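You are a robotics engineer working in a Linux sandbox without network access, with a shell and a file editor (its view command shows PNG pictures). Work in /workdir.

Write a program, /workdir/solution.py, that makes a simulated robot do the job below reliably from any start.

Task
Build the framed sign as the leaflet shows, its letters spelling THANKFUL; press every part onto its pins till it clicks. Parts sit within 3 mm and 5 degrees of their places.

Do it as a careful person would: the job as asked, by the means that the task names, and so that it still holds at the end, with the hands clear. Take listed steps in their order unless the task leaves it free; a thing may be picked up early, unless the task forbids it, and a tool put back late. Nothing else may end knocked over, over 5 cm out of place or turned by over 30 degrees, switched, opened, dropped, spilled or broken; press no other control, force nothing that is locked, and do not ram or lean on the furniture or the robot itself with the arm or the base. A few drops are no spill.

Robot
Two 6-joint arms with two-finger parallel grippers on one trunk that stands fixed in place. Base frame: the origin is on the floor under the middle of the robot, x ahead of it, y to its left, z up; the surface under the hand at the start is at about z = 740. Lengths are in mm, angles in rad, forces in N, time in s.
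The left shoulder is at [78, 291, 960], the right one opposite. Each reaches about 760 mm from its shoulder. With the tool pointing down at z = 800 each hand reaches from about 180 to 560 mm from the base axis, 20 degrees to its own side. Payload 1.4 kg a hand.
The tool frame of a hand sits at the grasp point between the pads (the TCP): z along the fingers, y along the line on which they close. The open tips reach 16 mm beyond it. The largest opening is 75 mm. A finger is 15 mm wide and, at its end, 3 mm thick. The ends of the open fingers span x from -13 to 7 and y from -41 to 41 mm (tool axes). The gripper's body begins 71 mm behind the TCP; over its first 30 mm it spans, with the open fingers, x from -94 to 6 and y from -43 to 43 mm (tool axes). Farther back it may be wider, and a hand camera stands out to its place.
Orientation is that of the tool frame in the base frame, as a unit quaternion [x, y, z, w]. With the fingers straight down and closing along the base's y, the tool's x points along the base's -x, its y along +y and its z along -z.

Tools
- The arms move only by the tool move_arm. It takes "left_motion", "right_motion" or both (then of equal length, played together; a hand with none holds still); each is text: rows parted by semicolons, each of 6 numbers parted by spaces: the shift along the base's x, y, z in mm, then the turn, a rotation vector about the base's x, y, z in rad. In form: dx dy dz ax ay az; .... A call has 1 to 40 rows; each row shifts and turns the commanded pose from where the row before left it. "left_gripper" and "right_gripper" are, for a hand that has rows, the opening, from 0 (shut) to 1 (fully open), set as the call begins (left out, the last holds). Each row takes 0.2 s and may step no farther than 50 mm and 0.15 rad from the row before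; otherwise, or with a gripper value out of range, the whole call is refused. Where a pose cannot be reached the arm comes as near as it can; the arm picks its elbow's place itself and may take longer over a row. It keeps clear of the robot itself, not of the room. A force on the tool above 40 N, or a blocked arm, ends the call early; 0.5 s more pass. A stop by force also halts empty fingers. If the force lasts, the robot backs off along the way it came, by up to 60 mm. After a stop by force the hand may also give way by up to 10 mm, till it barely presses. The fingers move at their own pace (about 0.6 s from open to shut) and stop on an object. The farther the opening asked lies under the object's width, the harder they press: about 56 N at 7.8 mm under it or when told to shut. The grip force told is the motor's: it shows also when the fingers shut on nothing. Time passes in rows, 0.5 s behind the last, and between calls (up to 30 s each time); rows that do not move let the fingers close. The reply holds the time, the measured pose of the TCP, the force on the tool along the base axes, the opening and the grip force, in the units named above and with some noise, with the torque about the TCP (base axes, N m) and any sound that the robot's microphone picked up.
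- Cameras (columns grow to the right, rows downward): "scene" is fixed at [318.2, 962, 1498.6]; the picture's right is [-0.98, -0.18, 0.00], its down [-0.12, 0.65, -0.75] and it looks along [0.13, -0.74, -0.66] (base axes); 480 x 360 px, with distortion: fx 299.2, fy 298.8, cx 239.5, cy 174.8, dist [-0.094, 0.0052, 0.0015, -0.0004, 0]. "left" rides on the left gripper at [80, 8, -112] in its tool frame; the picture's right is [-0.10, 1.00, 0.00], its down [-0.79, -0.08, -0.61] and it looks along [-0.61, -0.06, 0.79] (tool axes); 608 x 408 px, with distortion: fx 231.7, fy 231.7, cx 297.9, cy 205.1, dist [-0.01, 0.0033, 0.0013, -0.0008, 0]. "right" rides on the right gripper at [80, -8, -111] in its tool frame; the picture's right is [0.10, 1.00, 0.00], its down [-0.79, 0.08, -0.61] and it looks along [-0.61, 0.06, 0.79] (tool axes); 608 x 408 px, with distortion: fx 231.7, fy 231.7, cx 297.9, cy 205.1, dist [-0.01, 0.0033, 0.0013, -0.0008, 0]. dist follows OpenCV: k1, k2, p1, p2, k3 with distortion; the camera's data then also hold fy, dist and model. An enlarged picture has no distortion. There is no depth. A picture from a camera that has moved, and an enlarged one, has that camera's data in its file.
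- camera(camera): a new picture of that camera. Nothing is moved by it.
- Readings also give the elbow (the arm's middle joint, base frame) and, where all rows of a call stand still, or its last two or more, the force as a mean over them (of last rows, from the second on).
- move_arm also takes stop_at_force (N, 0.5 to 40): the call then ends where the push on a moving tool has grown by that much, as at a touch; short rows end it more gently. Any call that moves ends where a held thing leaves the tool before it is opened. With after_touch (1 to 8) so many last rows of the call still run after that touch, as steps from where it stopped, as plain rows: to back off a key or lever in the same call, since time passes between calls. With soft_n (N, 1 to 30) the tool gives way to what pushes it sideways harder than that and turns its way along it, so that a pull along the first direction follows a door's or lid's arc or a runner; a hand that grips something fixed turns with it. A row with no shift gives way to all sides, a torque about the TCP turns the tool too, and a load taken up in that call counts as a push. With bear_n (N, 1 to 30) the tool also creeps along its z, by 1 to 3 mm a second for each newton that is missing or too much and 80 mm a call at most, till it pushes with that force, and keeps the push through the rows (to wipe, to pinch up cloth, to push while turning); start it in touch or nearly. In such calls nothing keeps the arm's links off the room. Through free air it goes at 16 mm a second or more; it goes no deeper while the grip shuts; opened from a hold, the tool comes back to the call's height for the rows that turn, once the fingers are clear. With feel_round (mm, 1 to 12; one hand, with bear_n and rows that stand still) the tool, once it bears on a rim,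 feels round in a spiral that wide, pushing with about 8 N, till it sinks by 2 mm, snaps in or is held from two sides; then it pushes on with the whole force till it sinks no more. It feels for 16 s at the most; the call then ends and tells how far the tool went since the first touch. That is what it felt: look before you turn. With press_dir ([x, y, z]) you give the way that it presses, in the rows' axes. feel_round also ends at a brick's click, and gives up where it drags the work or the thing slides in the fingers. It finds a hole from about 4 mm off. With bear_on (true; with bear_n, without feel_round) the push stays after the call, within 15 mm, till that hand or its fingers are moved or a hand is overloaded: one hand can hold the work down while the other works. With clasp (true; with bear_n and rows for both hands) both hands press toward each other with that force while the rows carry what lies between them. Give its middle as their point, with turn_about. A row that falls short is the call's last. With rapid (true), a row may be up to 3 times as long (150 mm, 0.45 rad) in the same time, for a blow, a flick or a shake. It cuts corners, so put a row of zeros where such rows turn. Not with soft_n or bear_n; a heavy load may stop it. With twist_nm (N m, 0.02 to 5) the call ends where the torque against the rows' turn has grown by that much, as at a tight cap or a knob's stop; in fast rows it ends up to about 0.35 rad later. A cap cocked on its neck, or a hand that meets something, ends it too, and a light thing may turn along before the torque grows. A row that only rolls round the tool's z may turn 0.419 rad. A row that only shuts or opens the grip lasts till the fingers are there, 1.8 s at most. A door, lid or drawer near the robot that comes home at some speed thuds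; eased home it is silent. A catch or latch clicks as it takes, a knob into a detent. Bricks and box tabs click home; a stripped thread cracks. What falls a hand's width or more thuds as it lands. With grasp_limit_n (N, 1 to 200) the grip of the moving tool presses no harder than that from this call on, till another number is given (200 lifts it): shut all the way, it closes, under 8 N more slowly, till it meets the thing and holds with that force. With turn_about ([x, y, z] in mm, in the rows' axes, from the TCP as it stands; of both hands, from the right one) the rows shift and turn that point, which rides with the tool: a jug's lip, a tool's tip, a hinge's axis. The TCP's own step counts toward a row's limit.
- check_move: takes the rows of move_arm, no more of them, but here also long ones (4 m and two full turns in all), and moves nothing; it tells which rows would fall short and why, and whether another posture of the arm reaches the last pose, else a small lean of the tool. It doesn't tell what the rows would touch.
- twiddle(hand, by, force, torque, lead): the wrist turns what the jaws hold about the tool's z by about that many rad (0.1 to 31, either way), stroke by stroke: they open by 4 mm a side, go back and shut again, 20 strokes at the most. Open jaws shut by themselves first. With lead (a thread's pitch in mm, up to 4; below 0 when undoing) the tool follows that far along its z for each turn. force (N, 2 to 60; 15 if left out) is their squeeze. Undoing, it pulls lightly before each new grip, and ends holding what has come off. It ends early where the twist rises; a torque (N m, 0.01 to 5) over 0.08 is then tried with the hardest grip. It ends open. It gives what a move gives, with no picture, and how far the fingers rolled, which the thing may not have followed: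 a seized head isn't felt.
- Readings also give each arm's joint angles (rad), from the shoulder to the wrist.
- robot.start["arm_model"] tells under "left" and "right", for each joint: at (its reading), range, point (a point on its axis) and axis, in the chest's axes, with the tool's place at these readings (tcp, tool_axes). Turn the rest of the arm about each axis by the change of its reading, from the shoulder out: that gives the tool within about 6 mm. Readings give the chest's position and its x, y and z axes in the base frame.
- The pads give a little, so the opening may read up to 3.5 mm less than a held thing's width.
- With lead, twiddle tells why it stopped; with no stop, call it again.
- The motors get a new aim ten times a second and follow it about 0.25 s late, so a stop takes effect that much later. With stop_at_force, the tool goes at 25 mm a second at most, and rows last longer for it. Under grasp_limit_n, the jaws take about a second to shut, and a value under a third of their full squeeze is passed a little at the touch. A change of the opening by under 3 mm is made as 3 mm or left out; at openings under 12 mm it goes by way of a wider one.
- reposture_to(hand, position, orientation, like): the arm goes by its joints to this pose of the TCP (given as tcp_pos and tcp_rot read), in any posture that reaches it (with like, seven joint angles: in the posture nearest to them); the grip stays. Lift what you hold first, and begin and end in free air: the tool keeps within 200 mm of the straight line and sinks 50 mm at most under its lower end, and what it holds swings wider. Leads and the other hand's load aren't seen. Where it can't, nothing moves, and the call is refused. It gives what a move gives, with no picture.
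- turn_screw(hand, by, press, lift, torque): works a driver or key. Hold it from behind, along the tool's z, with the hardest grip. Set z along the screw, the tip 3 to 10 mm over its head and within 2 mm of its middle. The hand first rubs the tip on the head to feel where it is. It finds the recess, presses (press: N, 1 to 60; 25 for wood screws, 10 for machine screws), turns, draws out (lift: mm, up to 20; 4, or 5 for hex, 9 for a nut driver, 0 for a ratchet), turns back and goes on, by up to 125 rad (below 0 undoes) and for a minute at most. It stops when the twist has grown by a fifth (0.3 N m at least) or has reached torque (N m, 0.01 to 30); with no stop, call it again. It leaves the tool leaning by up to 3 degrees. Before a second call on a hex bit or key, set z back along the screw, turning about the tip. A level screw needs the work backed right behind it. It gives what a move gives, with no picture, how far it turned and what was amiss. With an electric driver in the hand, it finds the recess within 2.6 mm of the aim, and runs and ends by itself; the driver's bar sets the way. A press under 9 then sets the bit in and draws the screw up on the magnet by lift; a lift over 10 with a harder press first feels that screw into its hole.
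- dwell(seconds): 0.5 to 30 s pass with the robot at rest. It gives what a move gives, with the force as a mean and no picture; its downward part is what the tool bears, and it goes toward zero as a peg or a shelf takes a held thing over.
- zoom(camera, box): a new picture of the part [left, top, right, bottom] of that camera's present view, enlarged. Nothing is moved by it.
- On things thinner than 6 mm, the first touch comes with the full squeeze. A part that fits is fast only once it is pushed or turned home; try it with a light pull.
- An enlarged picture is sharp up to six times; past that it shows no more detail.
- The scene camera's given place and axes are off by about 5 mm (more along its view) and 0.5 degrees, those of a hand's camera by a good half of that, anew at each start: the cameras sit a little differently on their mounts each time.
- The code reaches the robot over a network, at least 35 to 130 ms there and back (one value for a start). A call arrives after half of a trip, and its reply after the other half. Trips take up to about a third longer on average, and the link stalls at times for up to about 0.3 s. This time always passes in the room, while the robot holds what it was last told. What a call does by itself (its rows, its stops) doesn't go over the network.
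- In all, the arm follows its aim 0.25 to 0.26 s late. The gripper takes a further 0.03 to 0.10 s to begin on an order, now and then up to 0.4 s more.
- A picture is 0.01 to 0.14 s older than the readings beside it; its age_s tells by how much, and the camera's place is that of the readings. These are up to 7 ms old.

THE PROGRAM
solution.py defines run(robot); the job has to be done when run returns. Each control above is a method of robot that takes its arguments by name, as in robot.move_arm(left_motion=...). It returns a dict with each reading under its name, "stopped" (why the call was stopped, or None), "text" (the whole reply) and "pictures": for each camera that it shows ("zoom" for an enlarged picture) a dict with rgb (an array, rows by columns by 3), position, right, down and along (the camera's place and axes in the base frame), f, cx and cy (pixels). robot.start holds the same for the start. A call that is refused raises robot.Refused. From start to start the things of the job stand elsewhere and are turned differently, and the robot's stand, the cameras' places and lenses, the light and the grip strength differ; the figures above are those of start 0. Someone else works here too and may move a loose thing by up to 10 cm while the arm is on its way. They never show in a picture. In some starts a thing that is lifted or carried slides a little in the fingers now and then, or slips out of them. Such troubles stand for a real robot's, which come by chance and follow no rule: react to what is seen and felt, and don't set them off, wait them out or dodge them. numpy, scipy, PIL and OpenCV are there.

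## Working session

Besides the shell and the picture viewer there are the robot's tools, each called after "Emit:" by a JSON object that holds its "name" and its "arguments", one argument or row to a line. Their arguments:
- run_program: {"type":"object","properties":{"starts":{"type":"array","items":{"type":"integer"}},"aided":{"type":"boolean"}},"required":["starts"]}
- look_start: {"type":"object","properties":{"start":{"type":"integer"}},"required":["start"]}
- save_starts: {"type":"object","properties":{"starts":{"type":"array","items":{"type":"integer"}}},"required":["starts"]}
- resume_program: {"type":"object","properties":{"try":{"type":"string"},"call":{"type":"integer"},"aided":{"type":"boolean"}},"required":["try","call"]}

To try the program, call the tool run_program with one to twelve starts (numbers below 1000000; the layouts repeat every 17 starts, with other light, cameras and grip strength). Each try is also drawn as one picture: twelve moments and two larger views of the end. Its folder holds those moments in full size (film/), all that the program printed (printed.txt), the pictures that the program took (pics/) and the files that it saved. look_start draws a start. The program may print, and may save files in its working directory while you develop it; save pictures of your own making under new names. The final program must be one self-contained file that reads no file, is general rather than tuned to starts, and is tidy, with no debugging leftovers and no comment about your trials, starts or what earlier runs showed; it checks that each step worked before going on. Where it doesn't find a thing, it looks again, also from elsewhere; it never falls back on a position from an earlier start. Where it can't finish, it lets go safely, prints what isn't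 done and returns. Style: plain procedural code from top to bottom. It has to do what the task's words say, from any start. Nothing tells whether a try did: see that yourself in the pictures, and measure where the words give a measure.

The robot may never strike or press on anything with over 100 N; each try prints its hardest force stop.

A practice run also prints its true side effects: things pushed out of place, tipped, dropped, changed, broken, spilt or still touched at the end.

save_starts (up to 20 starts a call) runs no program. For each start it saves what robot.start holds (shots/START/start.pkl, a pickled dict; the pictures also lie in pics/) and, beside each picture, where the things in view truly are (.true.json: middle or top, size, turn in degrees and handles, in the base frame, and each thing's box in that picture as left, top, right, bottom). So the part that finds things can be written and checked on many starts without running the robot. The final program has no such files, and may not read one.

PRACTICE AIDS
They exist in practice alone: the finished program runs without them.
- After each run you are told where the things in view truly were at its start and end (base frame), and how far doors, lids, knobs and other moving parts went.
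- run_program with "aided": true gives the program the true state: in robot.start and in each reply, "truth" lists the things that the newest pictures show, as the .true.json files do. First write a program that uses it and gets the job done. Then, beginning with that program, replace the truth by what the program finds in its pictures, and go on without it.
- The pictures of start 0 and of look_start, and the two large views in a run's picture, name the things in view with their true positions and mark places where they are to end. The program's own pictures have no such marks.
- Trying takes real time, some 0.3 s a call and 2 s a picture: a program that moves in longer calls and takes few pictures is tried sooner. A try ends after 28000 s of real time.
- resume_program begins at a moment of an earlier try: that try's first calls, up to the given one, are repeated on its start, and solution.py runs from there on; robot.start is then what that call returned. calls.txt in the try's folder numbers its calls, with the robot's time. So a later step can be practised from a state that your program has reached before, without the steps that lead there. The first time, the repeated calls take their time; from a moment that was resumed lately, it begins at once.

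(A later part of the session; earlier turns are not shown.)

```bash
cd /workdir; cat src/d_fit.py src/e_move.py
```

```text
# ---------------------------------------------------------------- fitting shapes to pictures
# A picture holds its pixels, focal length f, centre c, camera pose T and a mask of the gripper.

OUTLINE, CREASE, FOOT, UPRIGHT, HOLE, PIN = range(6)
EDGE_WEIGHT = np.array([1, .7, .3, .5, 1, .8])


def project(picture, X):
    Y = place(inv(picture['T']), X)
    return picture['c'] + picture['f'] * Y[..., :2] / np.maximum(Y[..., 2:], 1), Y[..., 2]


def in_view(picture, X, border=4):
    uv, depth = project(picture, X)
    rows, columns = picture['mask'].shape
    ok = (depth > 20) & (uv > border).all(-1) & (uv[..., 0] < columns - border - 1) & (uv[..., 1] < rows - border - 1)
    ok[ok] = ~picture['mask'][uv[ok][:, 1].astype(int), uv[ok][:, 0].astype(int)]
    return ok


def hidden(shape, eye, P, margin):
    """Which of the points P the shape hides from the eye, all in the shape's frame."""
    ray = eye - P
    rise = np.maximum(ray[:, 2], 1e-3)
    near, far = np.clip(-P[:, 2] / rise, 0, 1), np.clip((shape['h'] - P[:, 2]) / rise, 0, 1)
    t = near[:, None] + (far - near)[:, None] * np.linspace(0, 1, 12)
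    out = (depth_in(shape, P[:, None, :2] + t[..., None] * ray[:, None, :2]).max(1) > -margin) & (far - near > 1e-3)
    if len(shape['pins']):
        to_pin = shape['pins'][None, :, :2] - P[:, None, :2]
        t = (to_pin * ray[:, None, :2]).sum(2) / ((ray[:, :2] ** 2).sum(1)[:, None] + 1e-9)
        t = np.clip(t, ((shape['h'] - P[:, 2]) / rise)[:, None],
                    (shape['h'] + shape['pins'][:, 3] - P[:, 2:]) / rise[:, None])
        crossing = norm(to_pin - t[..., None] * ray[:, None, :2]) < shape['pins'][:, 2] + .3
        out |= (crossing & (t > 0) & (norm(to_pin) > shape['pins'][:, 2] + .1)).any(1)
    return out


def edges(shape, eye, step):
    """Rows of point, tangent and kind along the shape's edges that face the eye."""
    rows, height = [], shape['h']

    def add(xy, z, tangent, kind):
        row = np.empty((len(xy), 7))
        row[:, :2], row[:, 2], row[:, 3:6], row[:, 6] = xy, z, tangent, kind
        rows.append(row)

    for loop in shape['loops']:
        side = np.roll(loop, -1, 0) - loop
        length = norm(side)
        tangent = np.c_[side / length[:, None], np.zeros(len(loop))]
        before = np.roll(tangent, 1, 0)
        facing = (eye[0] - loop[:, 0]) * tangent[:, 1] > (eye[1] - loop[:, 1]) * tangent[:, 0]
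        sharp = (tangent * before).sum(1) < .8
        starts = np.r_[0, np.cumsum(length)]
        along = np.arange(step / 2, starts[-1], step)
        i = np.searchsorted(starts, along) - 1
        along -= starts[i]
        keep = ~(sharp[i] & (along < .5) | np.roll(sharp, -1)[i] & (length[i] - along < .5))
        i, along = i[keep], along[keep]
        xy = loop[i] + tangent[i, :2] * along[:, None]
        add(xy, height, tangent[i], np.where(facing[i], CREASE, OUTLINE))
        add(xy[facing[i]], 0, tangent[i][facing[i]], FOOT)
        corners = loop[sharp & (np.cross(before, tangent)[:, 2] > 0) & (facing != np.roll(facing, 1))]
        z = np.arange(step / 2 + .5, height - .5, step)
        add(np.repeat(corners, len(z), 0), np.tile(z, len(corners)), (0, 0, 1), UPRIGHT)
    angle = np.arange(16) * np.pi / 8
    for x, y, radius in shape['holes']:
        add((x, y) + radius * np.c_[np.cos(angle), np.sin(angle)], height,
            np.c_[np.sin(angle), -np.cos(angle), 0 * angle], HOLE)
    if len(shape['pins']):
        pins = np.repeat(shape['pins'], 12, 0)
        angle = np.tile([-1.57] * 4 + [1.57] * 4 + [-.8, -.27, .27, .8], len(shape['pins']))
        angle += np.arctan2(eye[1] - pins[:, 1], eye[0] - pins[:, 0])
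        up = np.tile([.12, .28, .44, .6] * 2 + [0] * 4, len(shape['pins']))
        add(pins[:, :2] + pins[:, 2:3] * np.c_[np.cos(angle), np.sin(angle)], height + up * pins[:, 3],
            np.where(up[:, None] > 0, (0, 0, 1), np.c_[-np.sin(angle), np.cos(angle), 0 * angle]), PIN)
    return np.vstack(rows)


def solid(items, others=()):
    """Model of a rigid group of (kind, pose) items: gives the edge samples that a picture shows of it."""
    def model(T, picture, spacing=7.0):
        eye = picture['T'][:3, 3]
        group = [(SHAPES[kind], T @ Ti) for kind, Ti in items]
        rows = [np.empty((0, 8))]
        shown = []
        for i, (shape, W) in enumerate(group + [(SHAPES[kind], W) for kind, W in others]):
            uv, depth = project(picture, place(W, shape['box']))
            low, high = uv.min(0) - 6, uv.max(0) + 6
            if depth.max() < 20 or (high < 0).any() or (low > picture['mask'].shape[::-1]).any():
                continue
            shown.append((i, shape, inv(W), low, high))
            if i < len(group):
                local = place(inv(W), eye)
                distance = norm(local - np.r_[np.clip(local[:2], shape['low'], shape['high']), shape['h']])
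                E = edges(shape, local, np.clip(spacing * distance / picture['f'], .8, 6))
                rows.append(np.c_[place(W, E[:, :3]), E[:, 3:6] @ W[:3, :3].T, E[:, 6], np.full(len(E), i)])
        S = np.vstack(rows)
        S = S[in_view(picture, S[:, :3])]
        uv, keep = project(picture, S[:, :3])[0], np.ones(len(S), bool)
        for i, shape, back, low, high in shown:
            k = keep & (uv > low).all(1) & (uv < high).all(1)
            if k.any():
                keep[k] = ~hidden(shape, place(back, eye), place(back, S[k, :3]), -.35 if i < len(group) else 1)
        return S[keep]
    return model


def profiles(picture, S, reach, pivot):
    """Edge strength across each sample, and how many pixels the sample moves across with the pose."""
    X = S[:, :3]
    uv, depth = project(picture, X)
    tangent = project(picture, X + .1 * S[:, 3:6])[0] - uv
    tangent /= norm(tangent)[:, None] + 1e-9
    normal = np.c_[-tangent[:, 1], tangent[:, 0]]
    line = uv[:, None] + np.arange(-reach - 1, reach + 2)[:, None] * normal[:, None]
    colour = sum(cv2.remap(picture['pixels'], (line + k * tangent[:, None]).astype(np.float32), None,
                           cv2.INTER_LINEAR, borderMode=cv2.BORDER_REPLICATE) for k in (-1.5, 0, 1.5)) / 3
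    change = colour[:, 2:] - colour[:, :-2]
    light = change.mean(2, keepdims=True)
    strength = np.sqrt(light[..., 0] ** 2 + 3 * ((change - light) ** 2).sum(2))
    strength /= 10 * np.sqrt(colour.mean((1, 2)))[:, None] + 20
    slope = np.c_[normal, -((uv - picture['c']) * normal).sum(1) / picture['f']] * (picture['f'] / depth)[:, None]
    slope = slope @ picture['T'][:3, :3].T
    return strength, np.c_[slope, np.cross(X - pivot, slope)]


def nearest_edge(strength, expected, width):
    """Offset in pixels of the edge found near each expected offset, and how clear it is (0 to 1)."""
    reach, row = strength.shape[1] // 2, np.arange(len(strength))
    middle = strength[:, 1:-1]
    peak = np.where((middle >= strength[:, :-2]) & (middle > strength[:, 2:]), middle, 0)
    i = (peak / (peak + .1) * np.exp(-.5 * ((np.arange(1 - reach, reach) - expected[:, None]) / width) ** 2)).argmax(1)
    a, b, c = strength[row, i], strength[row, i + 1], strength[row, i + 2]
    return (i + 1 - reach + np.clip(.5 * (a - c) / np.minimum(a - 2 * b + c, -1e-6), -.5, .5),
            np.clip((peak[row, i] - .025) / .08, 0, 1))


def search(model, T, spread, pictures, pivot):
    """Random search, coarse to fine, for the change of pose that lays most samples on edges."""
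    rng, strengths, slopes = np.random.default_rng(0), [], []
    for picture in pictures:
        S = model(T, picture, 10.0)
        if len(S):
            S = S[rng.permutation(len(S))[:400 // len(pictures)]]
            sway = norm(profiles(picture, S, 1, pivot)[1] * spread)
            reach = int(np.clip(2.5 * np.percentile(sway, 90) + 4, 6, 120))
            strength, J = profiles(picture, S, reach, pivot)
            strength = np.maximum(strength - .02, 0)
            strengths.append(np.pad(strength / (strength + .1), ((0, 0), (120 - reach, 120 - reach))))
            slopes.append(J)
    if not slopes:
        return np.zeros(6)
    strength, J = np.vstack(strengths).astype(np.float32), np.vstack(slopes)
    blur = max(np.sqrt(((J * spread) ** 2).sum(1).mean()) / 5, 1)
    tries = np.vstack([np.zeros(6), rng.normal(size=(2500, 6)) * spread * 1.2])
    while True:
        soft = cv2.GaussianBlur(cv2.dilate(strength, np.ones((1, 2 * int(blur / 2) + 1))), (0, 1), blur * .7)
        hits = soft[np.arange(len(J)), np.clip(tries @ J.T + 120.5, 0, 240).astype(int)].mean(1)
        best = tries[np.argsort(.002 * ((tries / spread) ** 2).sum(1) - hits)[:60]]
        if blur < .9:
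            return best[0]
        scatter = np.linalg.inv(J.T @ J / len(J) / (blur * .45) ** 2 + np.diag(4 / spread ** 2))
        parents = best[rng.integers(0, 60, 1200) // rng.integers(1, 4, 1200)]
        tries = np.vstack([best, parents + rng.normal(size=(1200, 6)) @ np.linalg.cholesky(scatter).T])
        blur *= .72


def fit(model, guess, spread, pictures, pivot=None):
    """Pose near the guess at which the model lies on the pictures' edges, and how well it does."""
    spread = np.array(spread, float)
    pivot = guess[:3, 3] if pivot is None else np.asarray(pivot, float)
    d = search(model, guess, spread, pictures, pivot)
    for width in (2.5, 1.5, 1.2):
        seen = [(picture, model(moved(guess, d, pivot), picture)) for picture in pictures]
        seen = [(S, *profiles(picture, S, 8, pivot + d[:3])) for picture, S in seen if len(S)]
        if sum(len(S) for S, _, _ in seen) < 20:
            return dict(T=guess, score=0.0, marks=0.0, good=0, count=0)
        S, strength, J = (np.vstack(column) for column in zip(*seen))
        kind, step = S[:, 6].astype(int), np.zeros(6)
        for _ in range(5):
            found, clear = nearest_edge(strength, J @ step, width * 1.3)
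            miss = found - J @ step
            weighted = (J * (clear * EDGE_WEIGHT[kind] / (1 + (2 * miss / width) ** 2) ** 2)[:, None]).T / 1.5 ** 2
            information = weighted @ J
            step += np.linalg.solve(information + np.diag(spread ** -2), weighted @ miss - (d + step) / spread ** 2)
        d = np.r_[d[:3] + step[:3], turn_of(turn(step[3:]) @ turn(d[3:]))]
    found, clear = nearest_edge(strength, J @ step, 1.5)
    good = (np.abs(found - J @ step) < 1.2) & (clear > .2)
    marks = kind >= HOLE
    return dict(T=moved(guess, d, pivot), pivot=pivot + d[:3], information=information, count=len(good),
                good=good.sum(), score=np.average(good, weights=EDGE_WEIGHT[kind]),
                marks=(good * clear)[marks].mean() if marks.any() else 0.0,
                error=np.sqrt(np.diag(np.linalg.inv(information + np.diag(spread ** -2)))))


# ---------------------------------------------------------------- moving

# One finger's silhouette (x, y outward from its pad, z in the tool frame), and convex bodies around the gripper.
TIP = 16.0
FINGER_EDGE = np.array([(7.8, 27.9, -62.8), (6.6, 7.6, -11.2), (6.5, 2.95, 15.6), (7.2, 1.75, 15.35), (5.95, 0, 16.2),
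                        (-4.75, 0, 16.1), (-28.9, 0, -12)])
FINGER_BODIES = [np.vstack([FINGER_EDGE[1:], (-4.75, 3, 15.6), (6.6, 0, -11.2), (-24, 5, -11.2)]),
                 np.array([(6.6, 7.6, -11.2), (6.6, 0, -11.2), (-28.9, 0, -12), (-24, 5, -11.2), (7.8, 28.5, -62),
                           (7.8, 0, -62), (-72, 0, -62), (-40, 24, -62), (7.8, 16, -100)])]
HOUSING = np.array([(x, y, z) for x in (-94, 9) for y in (-47, 47) for z in (-62, -122)], float)
FULL_GAP = 75.0


def take_readings(reply):
    for hand, arm in arms.items():
        arm['read'] = pose(Rotation.from_quat(reply[hand + '_tcp_rot']).as_matrix(), reply[hand + '_tcp_pos'])
        arm['gap'], arm['force'] = reply[hand + '_finger_gap'], np.array(reply[hand + '_force'])
    return reply


def tool_pose(hand):
    return true_pose(hand, arms[hand]['read'])


def margin(hand, T):
    """How far, roughly in mm, the arm stays from the limits of its reach and joints at the true poses T."""
    worst = np.inf
    for W in (T, read_pose(hand, T, 2)):
        q, slack = joints(hand, W)
        room = np.minimum(q - JOINT_LOW, JOINT_HIGH - q)
        room[..., 2] = JOINT_HIGH[2] - q[..., 2]
        worst = np.minimum(worst, np.minimum(slack, 150 * room.min(-1)))
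    return worst


def send(hand, poses, gap=None, **options):
    """Play the poses, as they are to be read, one a row. The reply of a call that ended early has 'short' set."""
    arm = arms[hand]
    if gap is not None:
        options[hand + '_gripper'] = float(np.clip(gap / FULL_GAP, 0, 1))
    for first in range(0, len(poses), 40):
        chunk = [arm['command'], *poses[first:first + 40]]
        rows = ';'.join(' '.join('%.5f' % v for v in offset(a, b)) for a, b in zip(chunk, chunk[1:]))
        reply = take_readings(robot.move_arm(**{hand + '_motion': rows}, **options))
        reply['short'] = bool(reply['stopped']) or 'out of reach' in reply['text']
        arm['command'] = arm['read'] if reply['short'] else chunk[-1]
        if reply['short']:
            break
    return reply


def in_rows(poses, step):
    """The dense path cut into rows of at most step mm, which ease in and out."""
    poses = np.array(poses)
    spin = turn_of(poses[1:, :3, :3] @ np.swapaxes(poses[:-1, :3, :3], 1, 2))
    length = np.r_[0, np.cumsum(np.maximum(norm(np.diff(poses[:, :3, 3], axis=0)), 330 * norm(spin)) + 1e-9)]
    count = int(length[-1] / step) + 1
    sizes = np.ones(count) if count < 3 else np.r_[.5, np.ones(count - 1), .5]
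    at = np.interp(np.cumsum(sizes) / sizes.sum() * length[-1], length, np.arange(len(poses)))
    index = np.minimum(at.astype(int), len(poses) - 2)
    return [blend(poses[i], poses[i + 1], s - i) for i, s in zip(index, at)]


def go_straight(hand, T, step=15.0, **options):
    return send(hand, in_rows([arms[hand]['command'], read_pose(hand, T)], step), **options)


def set_gap(hand, gap, **options):
    return send(hand, [arms[hand]['command']] * 3, gap, **options)


def pulled_in(hand, poses):
    """The poses, with those beyond the arm's limits drawn toward its shoulder."""
    for _ in range(40):
        bad = margin(hand, poses) < 1
        if not bad.any():
            break
        inward = BASE[hand][:2] - poses[bad, :2, 3]
        poses[bad, :2, 3] += 3 * inward / norm(inward)[:, None]
    return poses


def swing(hand, A, B, count=40):
    """Path from A to B round the arm's base, turning the tool the way that its wrist can follow."""
    qa, qb = joints(hand, A)[0], joints(hand, B)[0]
    spin = qb[0] - qa[0] - (qb[5] - qa[5])
    spin += wrap(np.arctan2(B[1, 1], B[0, 1]) - np.arctan2(A[1, 1], A[0, 1]) - spin)
    s = np.linspace(0, 1, count)
    R = about(2, s * spin) @ turn(s[:, None] * turn_of(about(2, -spin) @ B[:3, :3] @ A[:3, :3].T)) @ A[:3, :3]
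    if np.abs(np.diff(joints(hand, pose(R, A[:3, 3] + np.outer(s, B[:3, 3] - A[:3, 3])))[0][:, 5])).max() > 1 \
            or min(-A[2, 2], -B[2, 2]) < np.cos(.75):
        R = chain(hand, qa + np.outer(s, qb - qa))[0][:, :3, :3]
    a, b = A[:3, 3] - BASE[hand], B[:3, 3] - BASE[hand]
    angle = np.interp(s, (0, 1), (np.arctan2(a[1], a[0]), np.arctan2(b[1], b[0])))
    radius = np.interp(s, (0, 1), (norm(a[:2]), norm(b[:2])))
    poses = pose(R, BASE[hand] + np.c_[radius * np.cos(angle), radius * np.sin(angle), a[2] + s * (b[2] - a[2])])
    poses[1:-1] = pulled_in(hand, poses[1:-1])
    return poses


def travel(hand, T, height=TABLE + 75, step=38.0, **options):
    """Up to the given height of the grasp point, across, and down to the true pose T."""
    start = true_pose(hand, arms[hand]['command'])
    above = [raised(W, max(height - W[2, 3], 0)) for W in (start, T)]
    above = [pulled_in(hand, W[None].copy())[0] if W[2, 3] > E[2, 3] else E for W, E in zip(above, (start, T))]
    path = read_pose(hand, np.array([*swing(hand, *above), T]))
    reply = send(hand, in_rows([arms[hand]['command'], *path], step), **options)
    if not reply['short'] and norm(offset(arms[hand]['read'], arms[hand]['command'])[:3]) > 12:
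        arms[hand]['command'] = arms[hand]['read']
    return reply


def around_base(hand, radius, bearing, z, tilt=0.0, roll=0.0):
    """A tool pose in polar terms about the hand's shoulder; bearings grow toward the robot's middle."""
    side = 1 if hand == 'right' else -1
    xy = BASE[hand][:2] + radius * np.array([np.cos(bearing), side * np.sin(bearing)])
    return downward(np.r_[xy, z], side * bearing, tilt, side * roll)


def park(hand):
    if not arms[hand]['parked']:
        travel(hand, around_base(hand, 240, -.9, 950))
        arms[hand]['parked'] = True


def bring(hand, T, **options):
    """Travel to T with the other arm out of the way."""
    park(HANDS[hand == 'left'])
    arms[hand]['parked'] = False
    return travel(hand, T, **options)
```

```bash
cd /workdir; cat src/f_see.py src/g_find.py
```

```text
# ---------------------------------------------------------------- cameras and their calibration

parts = []
sightings = []
MAP_LOW, MAP_STEP = np.array([100.0, -900]), 5.0
table_seen = np.zeros((360, 180), np.int8)


def camera_pose(data):
    u, _, v = np.linalg.svd(np.array([data['right'], data['down'], data['along']]).T)
    return pose(u @ v, data['position'])


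def hull_mask(picture, bodies, grow):
    mask = np.zeros(picture['pixels'].shape[:2], np.uint8)
    for X in bodies:
        uv, depth = project(picture, X)
        if depth.min() > 5:
            outline = cv2.convexHull(np.round(np.clip(uv, -2e4, 2e4)).astype(np.int32))
            cv2.fillPoly(mask, [outline], 1)
            cv2.polylines(mask, [outline], True, 1, int(2 * grow) + 1)
    return mask > 0


def aim(picture):
    """Set the picture's camera pose and gripper mask from the present calibration."""
    hand = picture['hand']
    picture['T'] = arms[hand]['mount']
    fingers = [body * (1, s, 1) + (0, s * picture['gap'] / 2, 0) for body in FINGER_BODIES for s in (-1, 1)]
    picture['mask'] = hull_mask(picture, fingers + [HOUSING], 2 + picture['f'] / 170)
    picture['tool'] = true_pose(hand, picture['read'])
    picture['T'] = picture['tool'] @ arms[hand]['mount']
    return picture


def snap(hand, points=None, border=8):
    """A picture of the whole view, or enlarged so that it just holds the given points."""
    arm = arms[hand]
    size, low, high = arm['size'], np.zeros(2), arm['size']
    if points is not None:
        uv = project(dict(arm['lens'], T=tool_pose(hand) @ arm['mount']), points)[0]
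        low, high = np.clip(uv.min(0) - border, 0, size), np.clip(uv.max(0) + border, 0, size)
    half = size / 2 * np.clip(((high - low) / size).max(), 1 / 6, 1)
    middle = np.clip((low + high) / 2, half, size - half)
    data = robot.zoom(camera=hand, box=[int(round(v)) for v in (*(middle - half), *(middle + half))])['pictures']['zoom']
    camera = camera_pose(data)
    arm['shots'] += 1
    if arm['shots'] < 25:
        arm['told mount'] = blend(arm['told mount'], inv(arm['read']) @ camera, 1 / arm['shots'])
    return aim(dict(hand=hand, pixels=data['rgb'].astype(np.float32), f=data['f'], c=np.array([data['cx'], data['cy']]),
                    read=camera @ inv(arm['told mount']), gap=arm['gap']))


def fingers_model(T, picture, spacing=7.0):
    rows = []
    for s in (-1, 1):
        line = place(T, FINGER_EDGE * (1, s, 1) + (0, s * picture['gap'] / 2, 0))
        for a, b in zip(line, line[1:]):
            count = max(int(norm(b - a) * picture['f'] / 150 / spacing), 2)
            rows.append(np.c_[a + np.outer(np.arange(count) + .5, b - a) / count,
                              np.tile((b - a) / norm(b - a), (count, 1)), np.zeros((count, 2))])
    S = np.vstack(rows)
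    return S[in_view(picture, S[:, :3])]


def calibrate_mount(hand):
    """Find how the camera truly sits, from how it sees the open fingers."""
    arm = arms[hand]
    corners = np.array([(x, y, z) for x, z in ((14, 24), (-12, -16)) for y in (-50, 50)], float)
    picture = snap(hand, place(tool_pose(hand), corners))
    picture.update(T=arm['mount'], mask=np.zeros_like(picture['mask']))
    ray = -arm['mount'][:3, 3] / norm(arm['mount'][:3, 3])
    found = max((fit(fingers_model, pose(np.eye(3), ray * depth), [2.5, 2.5, 2.5, .005, .005, .005], [picture],
                     arm['mount'][:3, 3]) for depth in (-6, 0, 6)), key=lambda f: f['score'])
    found = fit(fingers_model, found['T'], [1, 1, 1, .002, .002, .002], [picture], np.zeros(3))
    if found['score'] > .75:
        arm['mount'] = inv(found['T']) @ arm['mount']
    return found['score'] > .75


def blueness(picture):
    """How blue each pixel is next to the table: 0 on the table, about -0.4 on grey and white things."""
    smooth = cv2.GaussianBlur(picture['pixels'], (0, 0), .6 + picture['f'] / 2000) + 3
    blue = np.log(smooth[..., 2] / smooth[..., 0])
    arm = arms[picture['hand']]
    if 'table blue' not in arm:
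        arm['table blue'] = np.median(blue[blue > np.percentile(blue, 92) - .12])
    return blue - arm['table blue']


def on_plane(picture, uv, T):
    """Where the pixels' rays meet the xy plane of the frame T, in that frame."""
    camera = inv(T) @ picture['T']
    rays = np.c_[(uv - picture['c']) / picture['f'], np.ones(len(uv))] @ camera[:3, :3].T
    return camera[:2, 3] + rays[:, :2] * (camera[2, 3] / np.maximum(-rays[:, 2:], .05))


def note_sighting(part, found, picture):
    """Keep a fit of a part that lies flat on the table as evidence for the arm's calibration."""
    lever = np.eye(6)
    lever[:3, 3:] = np.cross(np.eye(3), found['pivot'] - picture['T'][:3, 3]).T
    play = lever @ np.diag(np.square([.4, .4, .4, .002, .002, .003])) @ lever.T
    covariance = np.linalg.inv(found['information'] + np.diag([1e-4] * 3 + [1] * 3)) + play
    sightings.append(dict(hand=picture['hand'], read=picture['read'], part=part,
                          seen=inv(picture['tool']) @ found['T'], pivot=place(inv(found['T']), found['pivot']),
                          weight=np.linalg.cholesky(np.linalg.inv(covariance)).T))


def calibrate_arms():
    """Adjust both arms' errors and the parts' places so that all sightings agree."""
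    seen = [part for part in parts if any(s['part'] is part for s in sightings)]
    which = np.array([[s['part'] is part for part in seen].index(True) for s in sightings])
    hands, read, relative, pivot, weight = (np.array([s[key] for s in sightings])
                                            for key in ('hand', 'read', 'seen', 'pivot', 'weight'))
    usual = {hand: np.array([around_base(hand, 380, b, 850) for b in (-.5, .5)]) for hand in HANDS}
    count = len(ERROR_SPREAD)

    def misfit(x):
        T, lying = np.empty_like(read), flat(*x[2 * count:].reshape(-1, 3).T)[which]
        priors = [x[:2 * count]]
        for hand, error in zip(HANDS, x[:2 * count].reshape(2, -1) * ERROR_SPREAD):
            mine = hands == hand
            true = true_pose(hand, np.concatenate([usual[hand], read[mine]]), error)
            T[mine] = true[2:] @ relative[mine]
            priors.append((true[:2, :3, 3] - usual[hand][:, :3, 3]).mean(0) / 4)
        miss = np.c_[((T - lying) @ np.c_[pivot, np.ones(len(T))][..., None])[:, :3, 0],
                     turn_of(T[:, :3, :3] @ np.swapaxes(lying[:, :3, :3], 1, 2))]
        return (weight @ miss[..., None])[..., 0], np.concatenate(priors)

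    def residuals(x, trust):
        miss, priors = misfit(x)
        return np.r_[(miss * trust).ravel(), priors]

    x = np.concatenate([arms[hand]['error'] / np.maximum(ERROR_SPREAD, 1e-9) for hand in HANDS]
                       + [[*part['T'][:2, 3], yaw_of(part['T'])] for part in seen])
    trust = np.ones((len(sightings), 1))
    for _ in range(3):
        x = least_squares(residuals, x, args=(trust,), max_nfev=2, method='trf', x_scale='jac').x
        trust = 1 / np.sqrt(1 + (norm(misfit(x)[0])[:, None] / 4) ** 2)
    for hand, error in zip(HANDS, x[:2 * count].reshape(2, -1) * ERROR_SPREAD):
        arms[hand]['error'] = error
    for part, lying in zip(seen, x[2 * count:].reshape(-1, 3)):
        part['T'] = flat(*lying)
    return norm(misfit(x)[0])


def viewpoints(hand, target, distance):
    """Tool poses from which the hand's camera sees the target clear of the fingers, best first."""
    to_target = target[:2] - BASE[hand][:2]
    heading, steep, far, tilt = (g.ravel() for g in np.meshgrid(
        np.arctan2(to_target[1], to_target[0]) + np.linspace(-1.8, 1.8, 13), np.radians([82, 72, 62, 53, 45, 38, 32]),
        distance * np.array([.85, 1, 1.2, 1.5, 1.9, 2.4]), [-.15, 0, .15, .3, .5, .7]))
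    T = downward(np.zeros(3), heading, tilt)
    ray = np.c_[np.cos(heading) * np.cos(steep), np.sin(heading) * np.cos(steep), -np.sin(steep)]
    T[:, :3, 3] = target - far[:, None] * ray - T[:, :3, :3] @ arms[hand]['mount'][:3, 3]
    above_axis = np.arccos(arms[hand]['mount'][2, 2]) + tilt - (np.pi / 2 - steep)
    good = (above_axis > .24) & (above_axis < .5) & (T[:, 2, 3] > TABLE + 85) & (margin(hand, T) > 10) \
        & (T[:, 0, 3] > 215) & (T[:, 0, 3] < 600)
    cost = 1.5 * np.abs(np.log(far / distance)) + 3 * (1 - np.sin(steep)) + .1 * np.abs(joints(hand, T)[0][:, 5])
    return T[good][np.argsort(cost[good])]


def another_view(views, used):
    """The first of the views whose camera looks from clearly elsewhere than in those used."""
    for T in views:
        if all(norm(offset(T, U) * (1, 1, 1, 200, 200, 200)) > 130 for U in used):
            used.append(T)
            return T


def nearer_hand(xy):
    return 'left' if xy[1] > 0 else 'right'


# ---------------------------------------------------------------- finding the parts

SMALL = [kind for kind, shape in SHAPES.items() if shape['radius'] < 60]
LARGE = [kind for kind in SHAPES if kind not in SMALL]
WORK_LOW, WORK_HIGH = np.array([165, -850]), np.array([880, 730])


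def items_of(part):
    """The part as a rigid group; the board with all that sits on it."""
    if part['kind'] != 'board':
        return [(part['kind'], EYE)]
    return [('board', EYE)] + [(other['kind'], other['seat']) for other in parts if other['seat'] is not None]


def loose_parts():
    return [part for part in parts if part['seat'] is None and part['T'] is not None]


def standing(*left_out):
    """Kind and pose of all that is known to stand on the table."""
    return [(kind, part['T'] @ T) for part in loose_parts() if not any(part is other for other in left_out)
            for kind, T in items_of(part)]


def layers(kind, T):
    """The part's outlines at several heights, to draw its silhouette from."""
    shape = SHAPES[kind]
    return [[place(T, np.c_[loop, np.full(len(loop), z)]) for loop in shape['loops']]
            for z in np.linspace(0, shape['h'], int(shape['h'] / 3) + 2)]


def silhouette(picture, items):
    mask = np.zeros(picture['mask'].shape, np.uint8)
    for kind, T in items:
        if project(picture, place(T, SHAPES[kind]['box']))[1].min() > 10:
            for layer in layers(kind, T):
                cv2.fillPoly(mask, [np.round(project(picture, X)[0] * 8).astype(np.int32) for X in layer], 1, shift=3)
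    return mask


def close_ups(hand, kind, T, border=8):
    """Enlarged pictures of a part: one of a small part, one of each end of a large one."""
    box = SHAPES[kind]['box']
    if kind in SMALL:
        return [snap(hand, place(T, box), border)]
    return [snap(hand, place(T, np.c_[np.clip(s * box[:, 0], 45, None) * s, box[:, 1:]]), border) for s in (-1, 1)]


def outline_matches(picture, evidence, kinds, middle, extent):
    """(quality, kind, pose) of the best fits of the kinds' silhouettes to the evidence: 1 thing, -1 table."""
    radius = max(SHAPES[kind]['radius'] for kind in kinds)
    step = 1.25 if radius < 60 else 3.0
    half = int((max(extent, radius) + radius * .3 + 25) / step)
    grid = np.stack(np.meshgrid(*[np.arange(-half, half + 1) * step] * 2), -1) + middle
    uv, depth = project(picture, np.dstack([grid, np.full(grid.shape[:2], TABLE)]))
    top_view = cv2.remap(evidence, uv.astype(np.float32), None, cv2.INTER_LINEAR) * (depth > 20)
    matches = []
    for kind in kinds:
        turns = np.radians(np.arange(0, 360, 10) if kind in SMALL else np.arange(0, 180, 2.5))
        best = []
        for yaw in turns:
            outlines = [[(on_plane(picture, project(picture, X)[0], flat(*middle))) / step for X in layer]
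                        for layer in layers(kind, flat(*middle, yaw))]
            points = np.vstack([layer[0] for layer in outlines])
            corner = np.floor(points.min(0)) - 3
            size = (points.max(0) - corner + 4).astype(int)
            if size.max() > 2 * half:
                continue
            inside = np.zeros(size[::-1], np.uint8)
            for layer in outlines:
                cv2.fillPoly(inside, [np.round((X - corner) * 8).astype(np.int32) for X in layer], 1, shift=3)
            ring = cv2.dilate(inside, np.ones((5, 5))) - inside
            response = cv2.matchTemplate(top_view, np.float32(inside / inside.sum() - ring / ring.sum()), cv2.TM_CCORR)
            _, quality, _, at = cv2.minMaxLoc(response)
            best.append((quality / 2, kind, flat(*(middle + (at - corner - half) * step), yaw)))
        best.sort(key=lambda match: -match[0])
        distinct = []
        for match in best:
            if len(distinct) < 2 and all(abs(wrap(yaw_of(match[2]) - yaw_of(d[2]))) > .5 for d in distinct):
                distinct.append(match)
        matches += distinct
    return sorted(matches, key=lambda match: -match[0])


def best_fit(guesses, pictures, spread, others):
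    """The (kind, pose) guess that fits the pictures best, with its lead over the best different one."""
    fits = []
    for kind, T in guesses:
        items = items_of(parts[0]) if kind == 'board' else [(kind, EYE)]
        found = fit(solid(items, others), T, spread, pictures)
        fits.append(dict(found, kind=kind, merit=found['score'] + (.3 if kind in SMALL else 1) * found['marks']))
    best = max(fits, key=lambda f: f['merit'])
    rivals = [f['merit'] for f in fits if f['kind'] != best['kind']
              or best['kind'] not in REVERSIBLE and abs(wrap(yaw_of(f['T']) - yaw_of(best['T']))) > .5]
    return dict(best, lead=best['merit'] - max(rivals, default=0))


def evidence_in(picture):
    """1 where the picture shows something unknown, -1 where it shows the table, else 0."""
    known = cv2.dilate(silhouette(picture, standing()), np.ones((3, 3))) > 0
    thing = np.clip((-.19 - blueness(picture)) / .1, -1, 1)
    return np.where(picture['mask'] | known & (thing > 0), 0, thing).astype(np.float32)


def wholly_seen(picture, kind, T):
    return in_view(picture, place(T, SHAPES[kind]['box']), 1).sum() > 5


def identify(picture, blob):
    """Which part the blob (its pixels) is, as a fit; None if no part fits it well."""
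    hand = picture['hand']
    xy = on_plane(picture, blob, flat(0, 0, 0, TABLE + 5))
    middle, extent = (xy.min(0) + xy.max(0)) / 2, (xy.max(0) - xy.min(0)).max() / 2
    if extent < 72:
        pictures = [snap(hand, np.c_[xy, np.full(len(xy), TABLE + 5)], 10)]
        matches = outline_matches(pictures[0], evidence_in(pictures[0]), SMALL, middle, extent)
        guesses = [match[1:] for match in matches[:7] if match[0] > max(.4, matches[0][0] - .2)]
    else:
        evidence, light = evidence_in(picture), picture['pixels'][..., 1]
        dark = np.minimum(evidence, np.where(light < .95 * np.median(light[evidence < 0]), 1, -np.abs(evidence)))
        kinds = ['top plank', 'long rail', 'short rail'] + ['board'] * (parts[0]['T'] is None)
        matches = outline_matches(picture, evidence, kinds, middle, extent)
        matches += outline_matches(picture, np.float32(dark), ['word plank'], middle, extent)
        matches = [match for match in matches if match[0] > .45 and wholly_seen(picture, *match[1:])]
        if not matches:
            return None
        quality, kind, T = max(matches, key=lambda match: match[0] + .2 * (match[1] == 'word plank'))
        pictures = close_ups(hand, kind, T)
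        alike = ['top plank', 'bottom plank'] if kind == 'top plank' else [kind]
        guesses = [(k, T @ flat(0, 0, a, 0)) for k in alike for a in ((0,) if k in REVERSIBLE else (0, np.pi))]
        guesses += [match[1:] for match in matches if match[0] > quality - .15 and match[1] in REVERSIBLE
                    and match[2] is not T]
    if guesses:
        spread = [2, 2, 1.5, .006, .006, .07] if extent < 72 else [4, 4, 2, .006, .006, .025]
        found = best_fit(guesses, pictures, spread, standing())
        if found['score'] > .5:
            found.update(fit(solid([(found['kind'], EYE)], standing()), found['T'], [2, 2, 5, .012, .012, .01], pictures))
        if wholly_seen(picture, found['kind'], found['T']) and found['score'] > .62 and found['marks'] > .35 \
                and found['lead'] > .1:
            return dict(found, picture=pictures[0])


def record(found):
    """Enter a part that was identified; one that was known elsewhere has been moved."""
    same = [part for part in parts if part['kind'] == found['kind'] and part['seat'] is None]
    if not same:
        return None
    part = min(same, key=lambda p: 30 if p['T'] is None else norm(p['T'][:2, 3] - found['T'][:2, 3]))
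    forget(part)
    part['T'] = levelled(found['T'])
    note_sighting(part, found, found['picture'])
    return part


def forget(part):
    if part['T'] is not None:
        part['last'] = part['T'][:3, 3]
    part['T'] = None
    sightings[:] = [s for s in sightings if s['part'] is not part]


def take_stock(hand):
    """One wide picture: forget parts that have gone, identify new ones, and map where the table lies open."""
    picture = snap(hand)
    eye, thing = picture['T'][:3, 3], blueness(picture) < -.19
    for part in loose_parts():
        core = (cv2.erode(silhouette(picture, [(part['kind'], part['T'])]), np.ones((3, 3))) > 0) & ~picture['mask']
        if core.sum() > 60 and thing[core].mean() < .8 and norm(part['T'][:2, 3] - eye[:2]) < 2 * (eye[2] - TABLE):
            forget(part)
    rows, columns = picture['mask'].shape
    uv = np.stack(np.meshgrid(np.arange(columns), np.arange(rows)), -1)
    xy = on_plane(picture, uv.reshape(-1, 2), flat(0, 0)).reshape(uv.shape)
    near = (norm(xy - eye[:2]) < 1.9 * (eye[2] - TABLE)) & (xy > WORK_LOW).all(2) & (xy < WORK_HIGH).all(2)
    area = (norm(np.dstack([xy - eye[:2], np.full(xy.shape[:2], eye[2] - TABLE)])) / picture['f']) ** 2
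    tried, unknown = np.zeros_like(near), []
    while any(part['T'] is None and part['seat'] is None for part in parts):
        known = cv2.dilate(silhouette(picture, standing()), np.ones((5, 5))) > 0
        fresh = cv2.morphologyEx(np.uint8(thing & near & ~picture['mask'] & ~known), cv2.MORPH_OPEN, np.ones((2, 2)))
        count, labels = cv2.connectedComponents(fresh)
        blobs = [blob for blob in (labels == i for i in range(1, count)) if area[blob].sum() > 300 and not tried[blob].all()]
        if not blobs:
            break
        blob = min(blobs, key=lambda b: area[b].sum())
        cut = (cv2.dilate(np.uint8(blob), np.ones((5, 5))) > 0) & (picture['mask'] | ~near)
        cut_off = cut.any() or blob[[0, 1, -1]].any() or blob[:, [0, 1, -1]].any()
        found = None if cut_off and area[blob].sum() < 2500 else identify(picture, uv[blob])
        if found is None or record(found) is None:
            tried |= blob
            unknown.append(np.r_[xy[blob].mean(0), area[blob].sum()])
    cell = ((xy[near & ~thing & ~picture['mask']] - MAP_LOW) / MAP_STEP).astype(int)
    table_seen[cell[:, 1], cell[:, 0]] = 1
    return picture, unknown


def measure(hand, part, spread=3.0):
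    """Fit the part near where it is thought to lie, in close-ups from where the hand is."""
    pictures = close_ups(hand, part['kind'], part['T'], 5 + 2 * spread)
    found = fit(solid(items_of(part), standing(part)), part['T'],
                [spread, spread, spread / 2, .002 * spread, .002 * spread, spread / SHAPES[part['kind']]['radius']], pictures)
    return dict(found, picture=pictures[0]) if found['score'] > .55 and found['good'] > 30 else None


def board_outline(picture):
    """The bare board's pose from its warm-coloured outline, with the camera's pose still rough."""
    blue = blueness(picture)
    warm = cv2.morphologyEx(np.uint8((blue < -.65) & ~picture['mask']), cv2.MORPH_OPEN, np.ones((5, 5)))
    beside_table = cv2.dilate(np.uint8((blue > -.19) & ~picture['mask']), np.ones((7, 7)))
    half, best = SHAPES['board']['high'], None
    for contour in cv2.findContours(warm, cv2.RETR_EXTERNAL, cv2.CHAIN_APPROX_NONE)[0]:
        uv = contour[:, 0]
        rim = uv[beside_table[uv[:, 1], uv[:, 0]] > 0].astype(float)
        middle, size, angle = cv2.minAreaRect(np.float32(on_plane(picture, uv, flat(0, 0, 0, TABLE + 7))))
        if len(rim) < 100 or min(size) < 120 or max(size) > 600 or not (150 < middle[0] < 750 and abs(middle[1]) < 500):
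            continue
        guess = flat(*middle, np.radians(angle + 90 * (size[1] > size[0])), TABLE + 7)

        def distances(d):
            outside = (np.abs(on_plane(picture, rim, moved(guess, d, guess[:3, 3]))) - half).max(1)
            return np.r_[outside * np.sqrt(100 / len(rim)), d / (100, 100, 20, .07, .07, 1)]

        result = least_squares(distances, np.zeros(6), loss='soft_l1', x_scale=(1, 1, 1, .005, .005, .005))
        cover = (np.abs(distances(result.x)[:-6]) < 3 * np.sqrt(100 / len(rim))).mean()
        if cover > .7 and (best is None or cover * len(rim) > best[0]):
            best = cover * len(rim), moved(guess, result.x, guess[:3, 3]) @ flat(0, 0, 0, -7)


def calibrate_on_board(hand):
    """Learn the arm's errors from how its camera sees the board out of several postures."""
    board, used, views = parts[0], [], 0
    target = np.array([450, 0, TABLE]) if board['T'] is None else board['T'][:3, 3]
    for attempt in range(9):
        choices = viewpoints(hand, target, 370 if views < 3 else 260)
        view = another_view(choices, used)
        bring(hand, choices[0] if view is None else view, gap=0)
        picture = snap(hand)
        rough = board_outline(picture)
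        if rough is None:
            continue
        pictures = [picture] + close_ups(hand, 'board', rough)
        found = best_fit([('board', rough), ('board', rough @ flat(0, 0, np.pi, 0))], pictures,
                         [4, 4, 4, .015, .015, .015], ())
        target = np.r_[rough[:2, 3], TABLE]
        if found['score'] > .5 and found['lead'] > .08:
            if board['T'] is not None and views and norm(board['T'][:2, 3] - found['T'][:2, 3]) > 25:
                forget(board)
            if board['T'] is None:
                board['T'] = levelled(found['T'])
            note_sighting(board, found, picture)
            calibrate_arms()
            views += 1
            if views == 4:
                break
    return views > 1


SURVEY = [(260, .55, 985, 0), (450, .5, 940, .2), (450, -.05, 940, .2), (430, -.6, 940, .2), (260, -.5, 985, 0)]
SECOND_SURVEY = [(200, 0, 960, -.2), (350, -.9, 950, .1), (520, -.3, 930, .45), (520, .25, 930, .45), (350, .9, 950, .1)]


def missing():
    return [part for part in parts if part['T'] is None and part['seat'] is None]


def survey(hand, views, calibrating=False):
    unknown = []
    for view in views:
        bring(hand, around_base(hand, *view), gap=0)
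        known = loose_parts()
        picture, blobs = take_stock(hand)
        unknown += blobs
        if calibrating:
            for part in known:
                if part['T'] is not None and part['kind'] in LARGE \
                        and in_view(picture, place(part['T'], SHAPES[part['kind']]['box'])).all():
                    found = fit(solid(items_of(part), standing(part)), part['T'], [2, 2, 2, .006, .006, .008], [picture])
                    if found['score'] > .6:
                        note_sighting(part, found, picture)
            calibrate_arms()
        elif not missing():
            break
    return unknown


def look_at(target, used, distance=260):
    """Take stock round the target from a viewpoint not used yet."""
    hands = sorted(HANDS, key=lambda hand: hand != nearer_hand(target))
    for hand in hands:
        view = another_view(viewpoints(hand, np.r_[target[:2], TABLE], distance), used)
        if view is not None:
            bring(hand, view, gap=0)
            return take_stock(hand)[1]
    return []


def find_missing(unknown=()):
    """Look for the parts whose place is unknown: where they last were, at unexplained blobs, then everywhere."""
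    unknown = list(unknown)
    for part in missing():
        used = []
        for distance in (280, 330, 230):
            if part['T'] is None and part['last'] is not None:
                unknown += look_at(part['last'], used, distance + SHAPES[part['kind']]['radius'] / 3)
    for views in (None, SECOND_SURVEY, SURVEY):
        for hand in HANDS:
            if views and missing():
                unknown += survey(hand, views)
        visited = []
        for blob in sorted(unknown, key=lambda blob: -min(unknown_near(unknown, blob), 3) * (blob[2] < 30000)):
            explained = any(depth_in(SHAPES[kind], place(inv(T), np.r_[blob[:2], 0])[:2]) > -10 for kind, T in standing())
            if missing() and not explained and all(norm(blob[:2] - other) > 60 for other in visited):
                visited.append(blob[:2])
                look_at(blob, [], 240 if blob[2] < 2500 else 320)
        unknown = []
    return not missing()


def unknown_near(unknown, blob):
    return sum(norm(other[:2] - blob[:2]) < 25 for other in unknown)


def get_ready(the_robot):
    """Set up the state, calibrate cameras and arms, and find all parts."""
    global robot
    robot = the_robot
    parts[:] = [dict(kind=kind, T=None, seat=None, last=None) for kind in KIT]
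    sightings.clear()
    table_seen[:] = 0
    arms.update({hand: dict(error=np.zeros(len(ERROR_SPREAD)), parked=False, shots=0) for hand in HANDS})
    take_readings(robot.start)
    for hand, arm in arms.items():
        data = robot.start['pictures'][hand]
        arm['command'] = arm['read']
        arm['mount'] = arm['told mount'] = inv(arm['read']) @ camera_pose(data)
        arm['lens'] = dict(f=data['f'], c=np.array([data['cx'], data['cy']]))
        arm['size'] = np.array(data['rgb'].shape[1::-1], float)
    unknown = []
    for hand in HANDS:
        for bearing in (.3, -.2, .7, -.6):
            bring(hand, around_base(hand, 260, bearing, 960), gap=FULL_GAP)
            set_gap(hand, FULL_GAP)
            if calibrate_mount(hand):
                break
        if not calibrate_on_board(hand):
            return False
        unknown += survey(hand, SURVEY, True)
    return find_missing(unknown)
```

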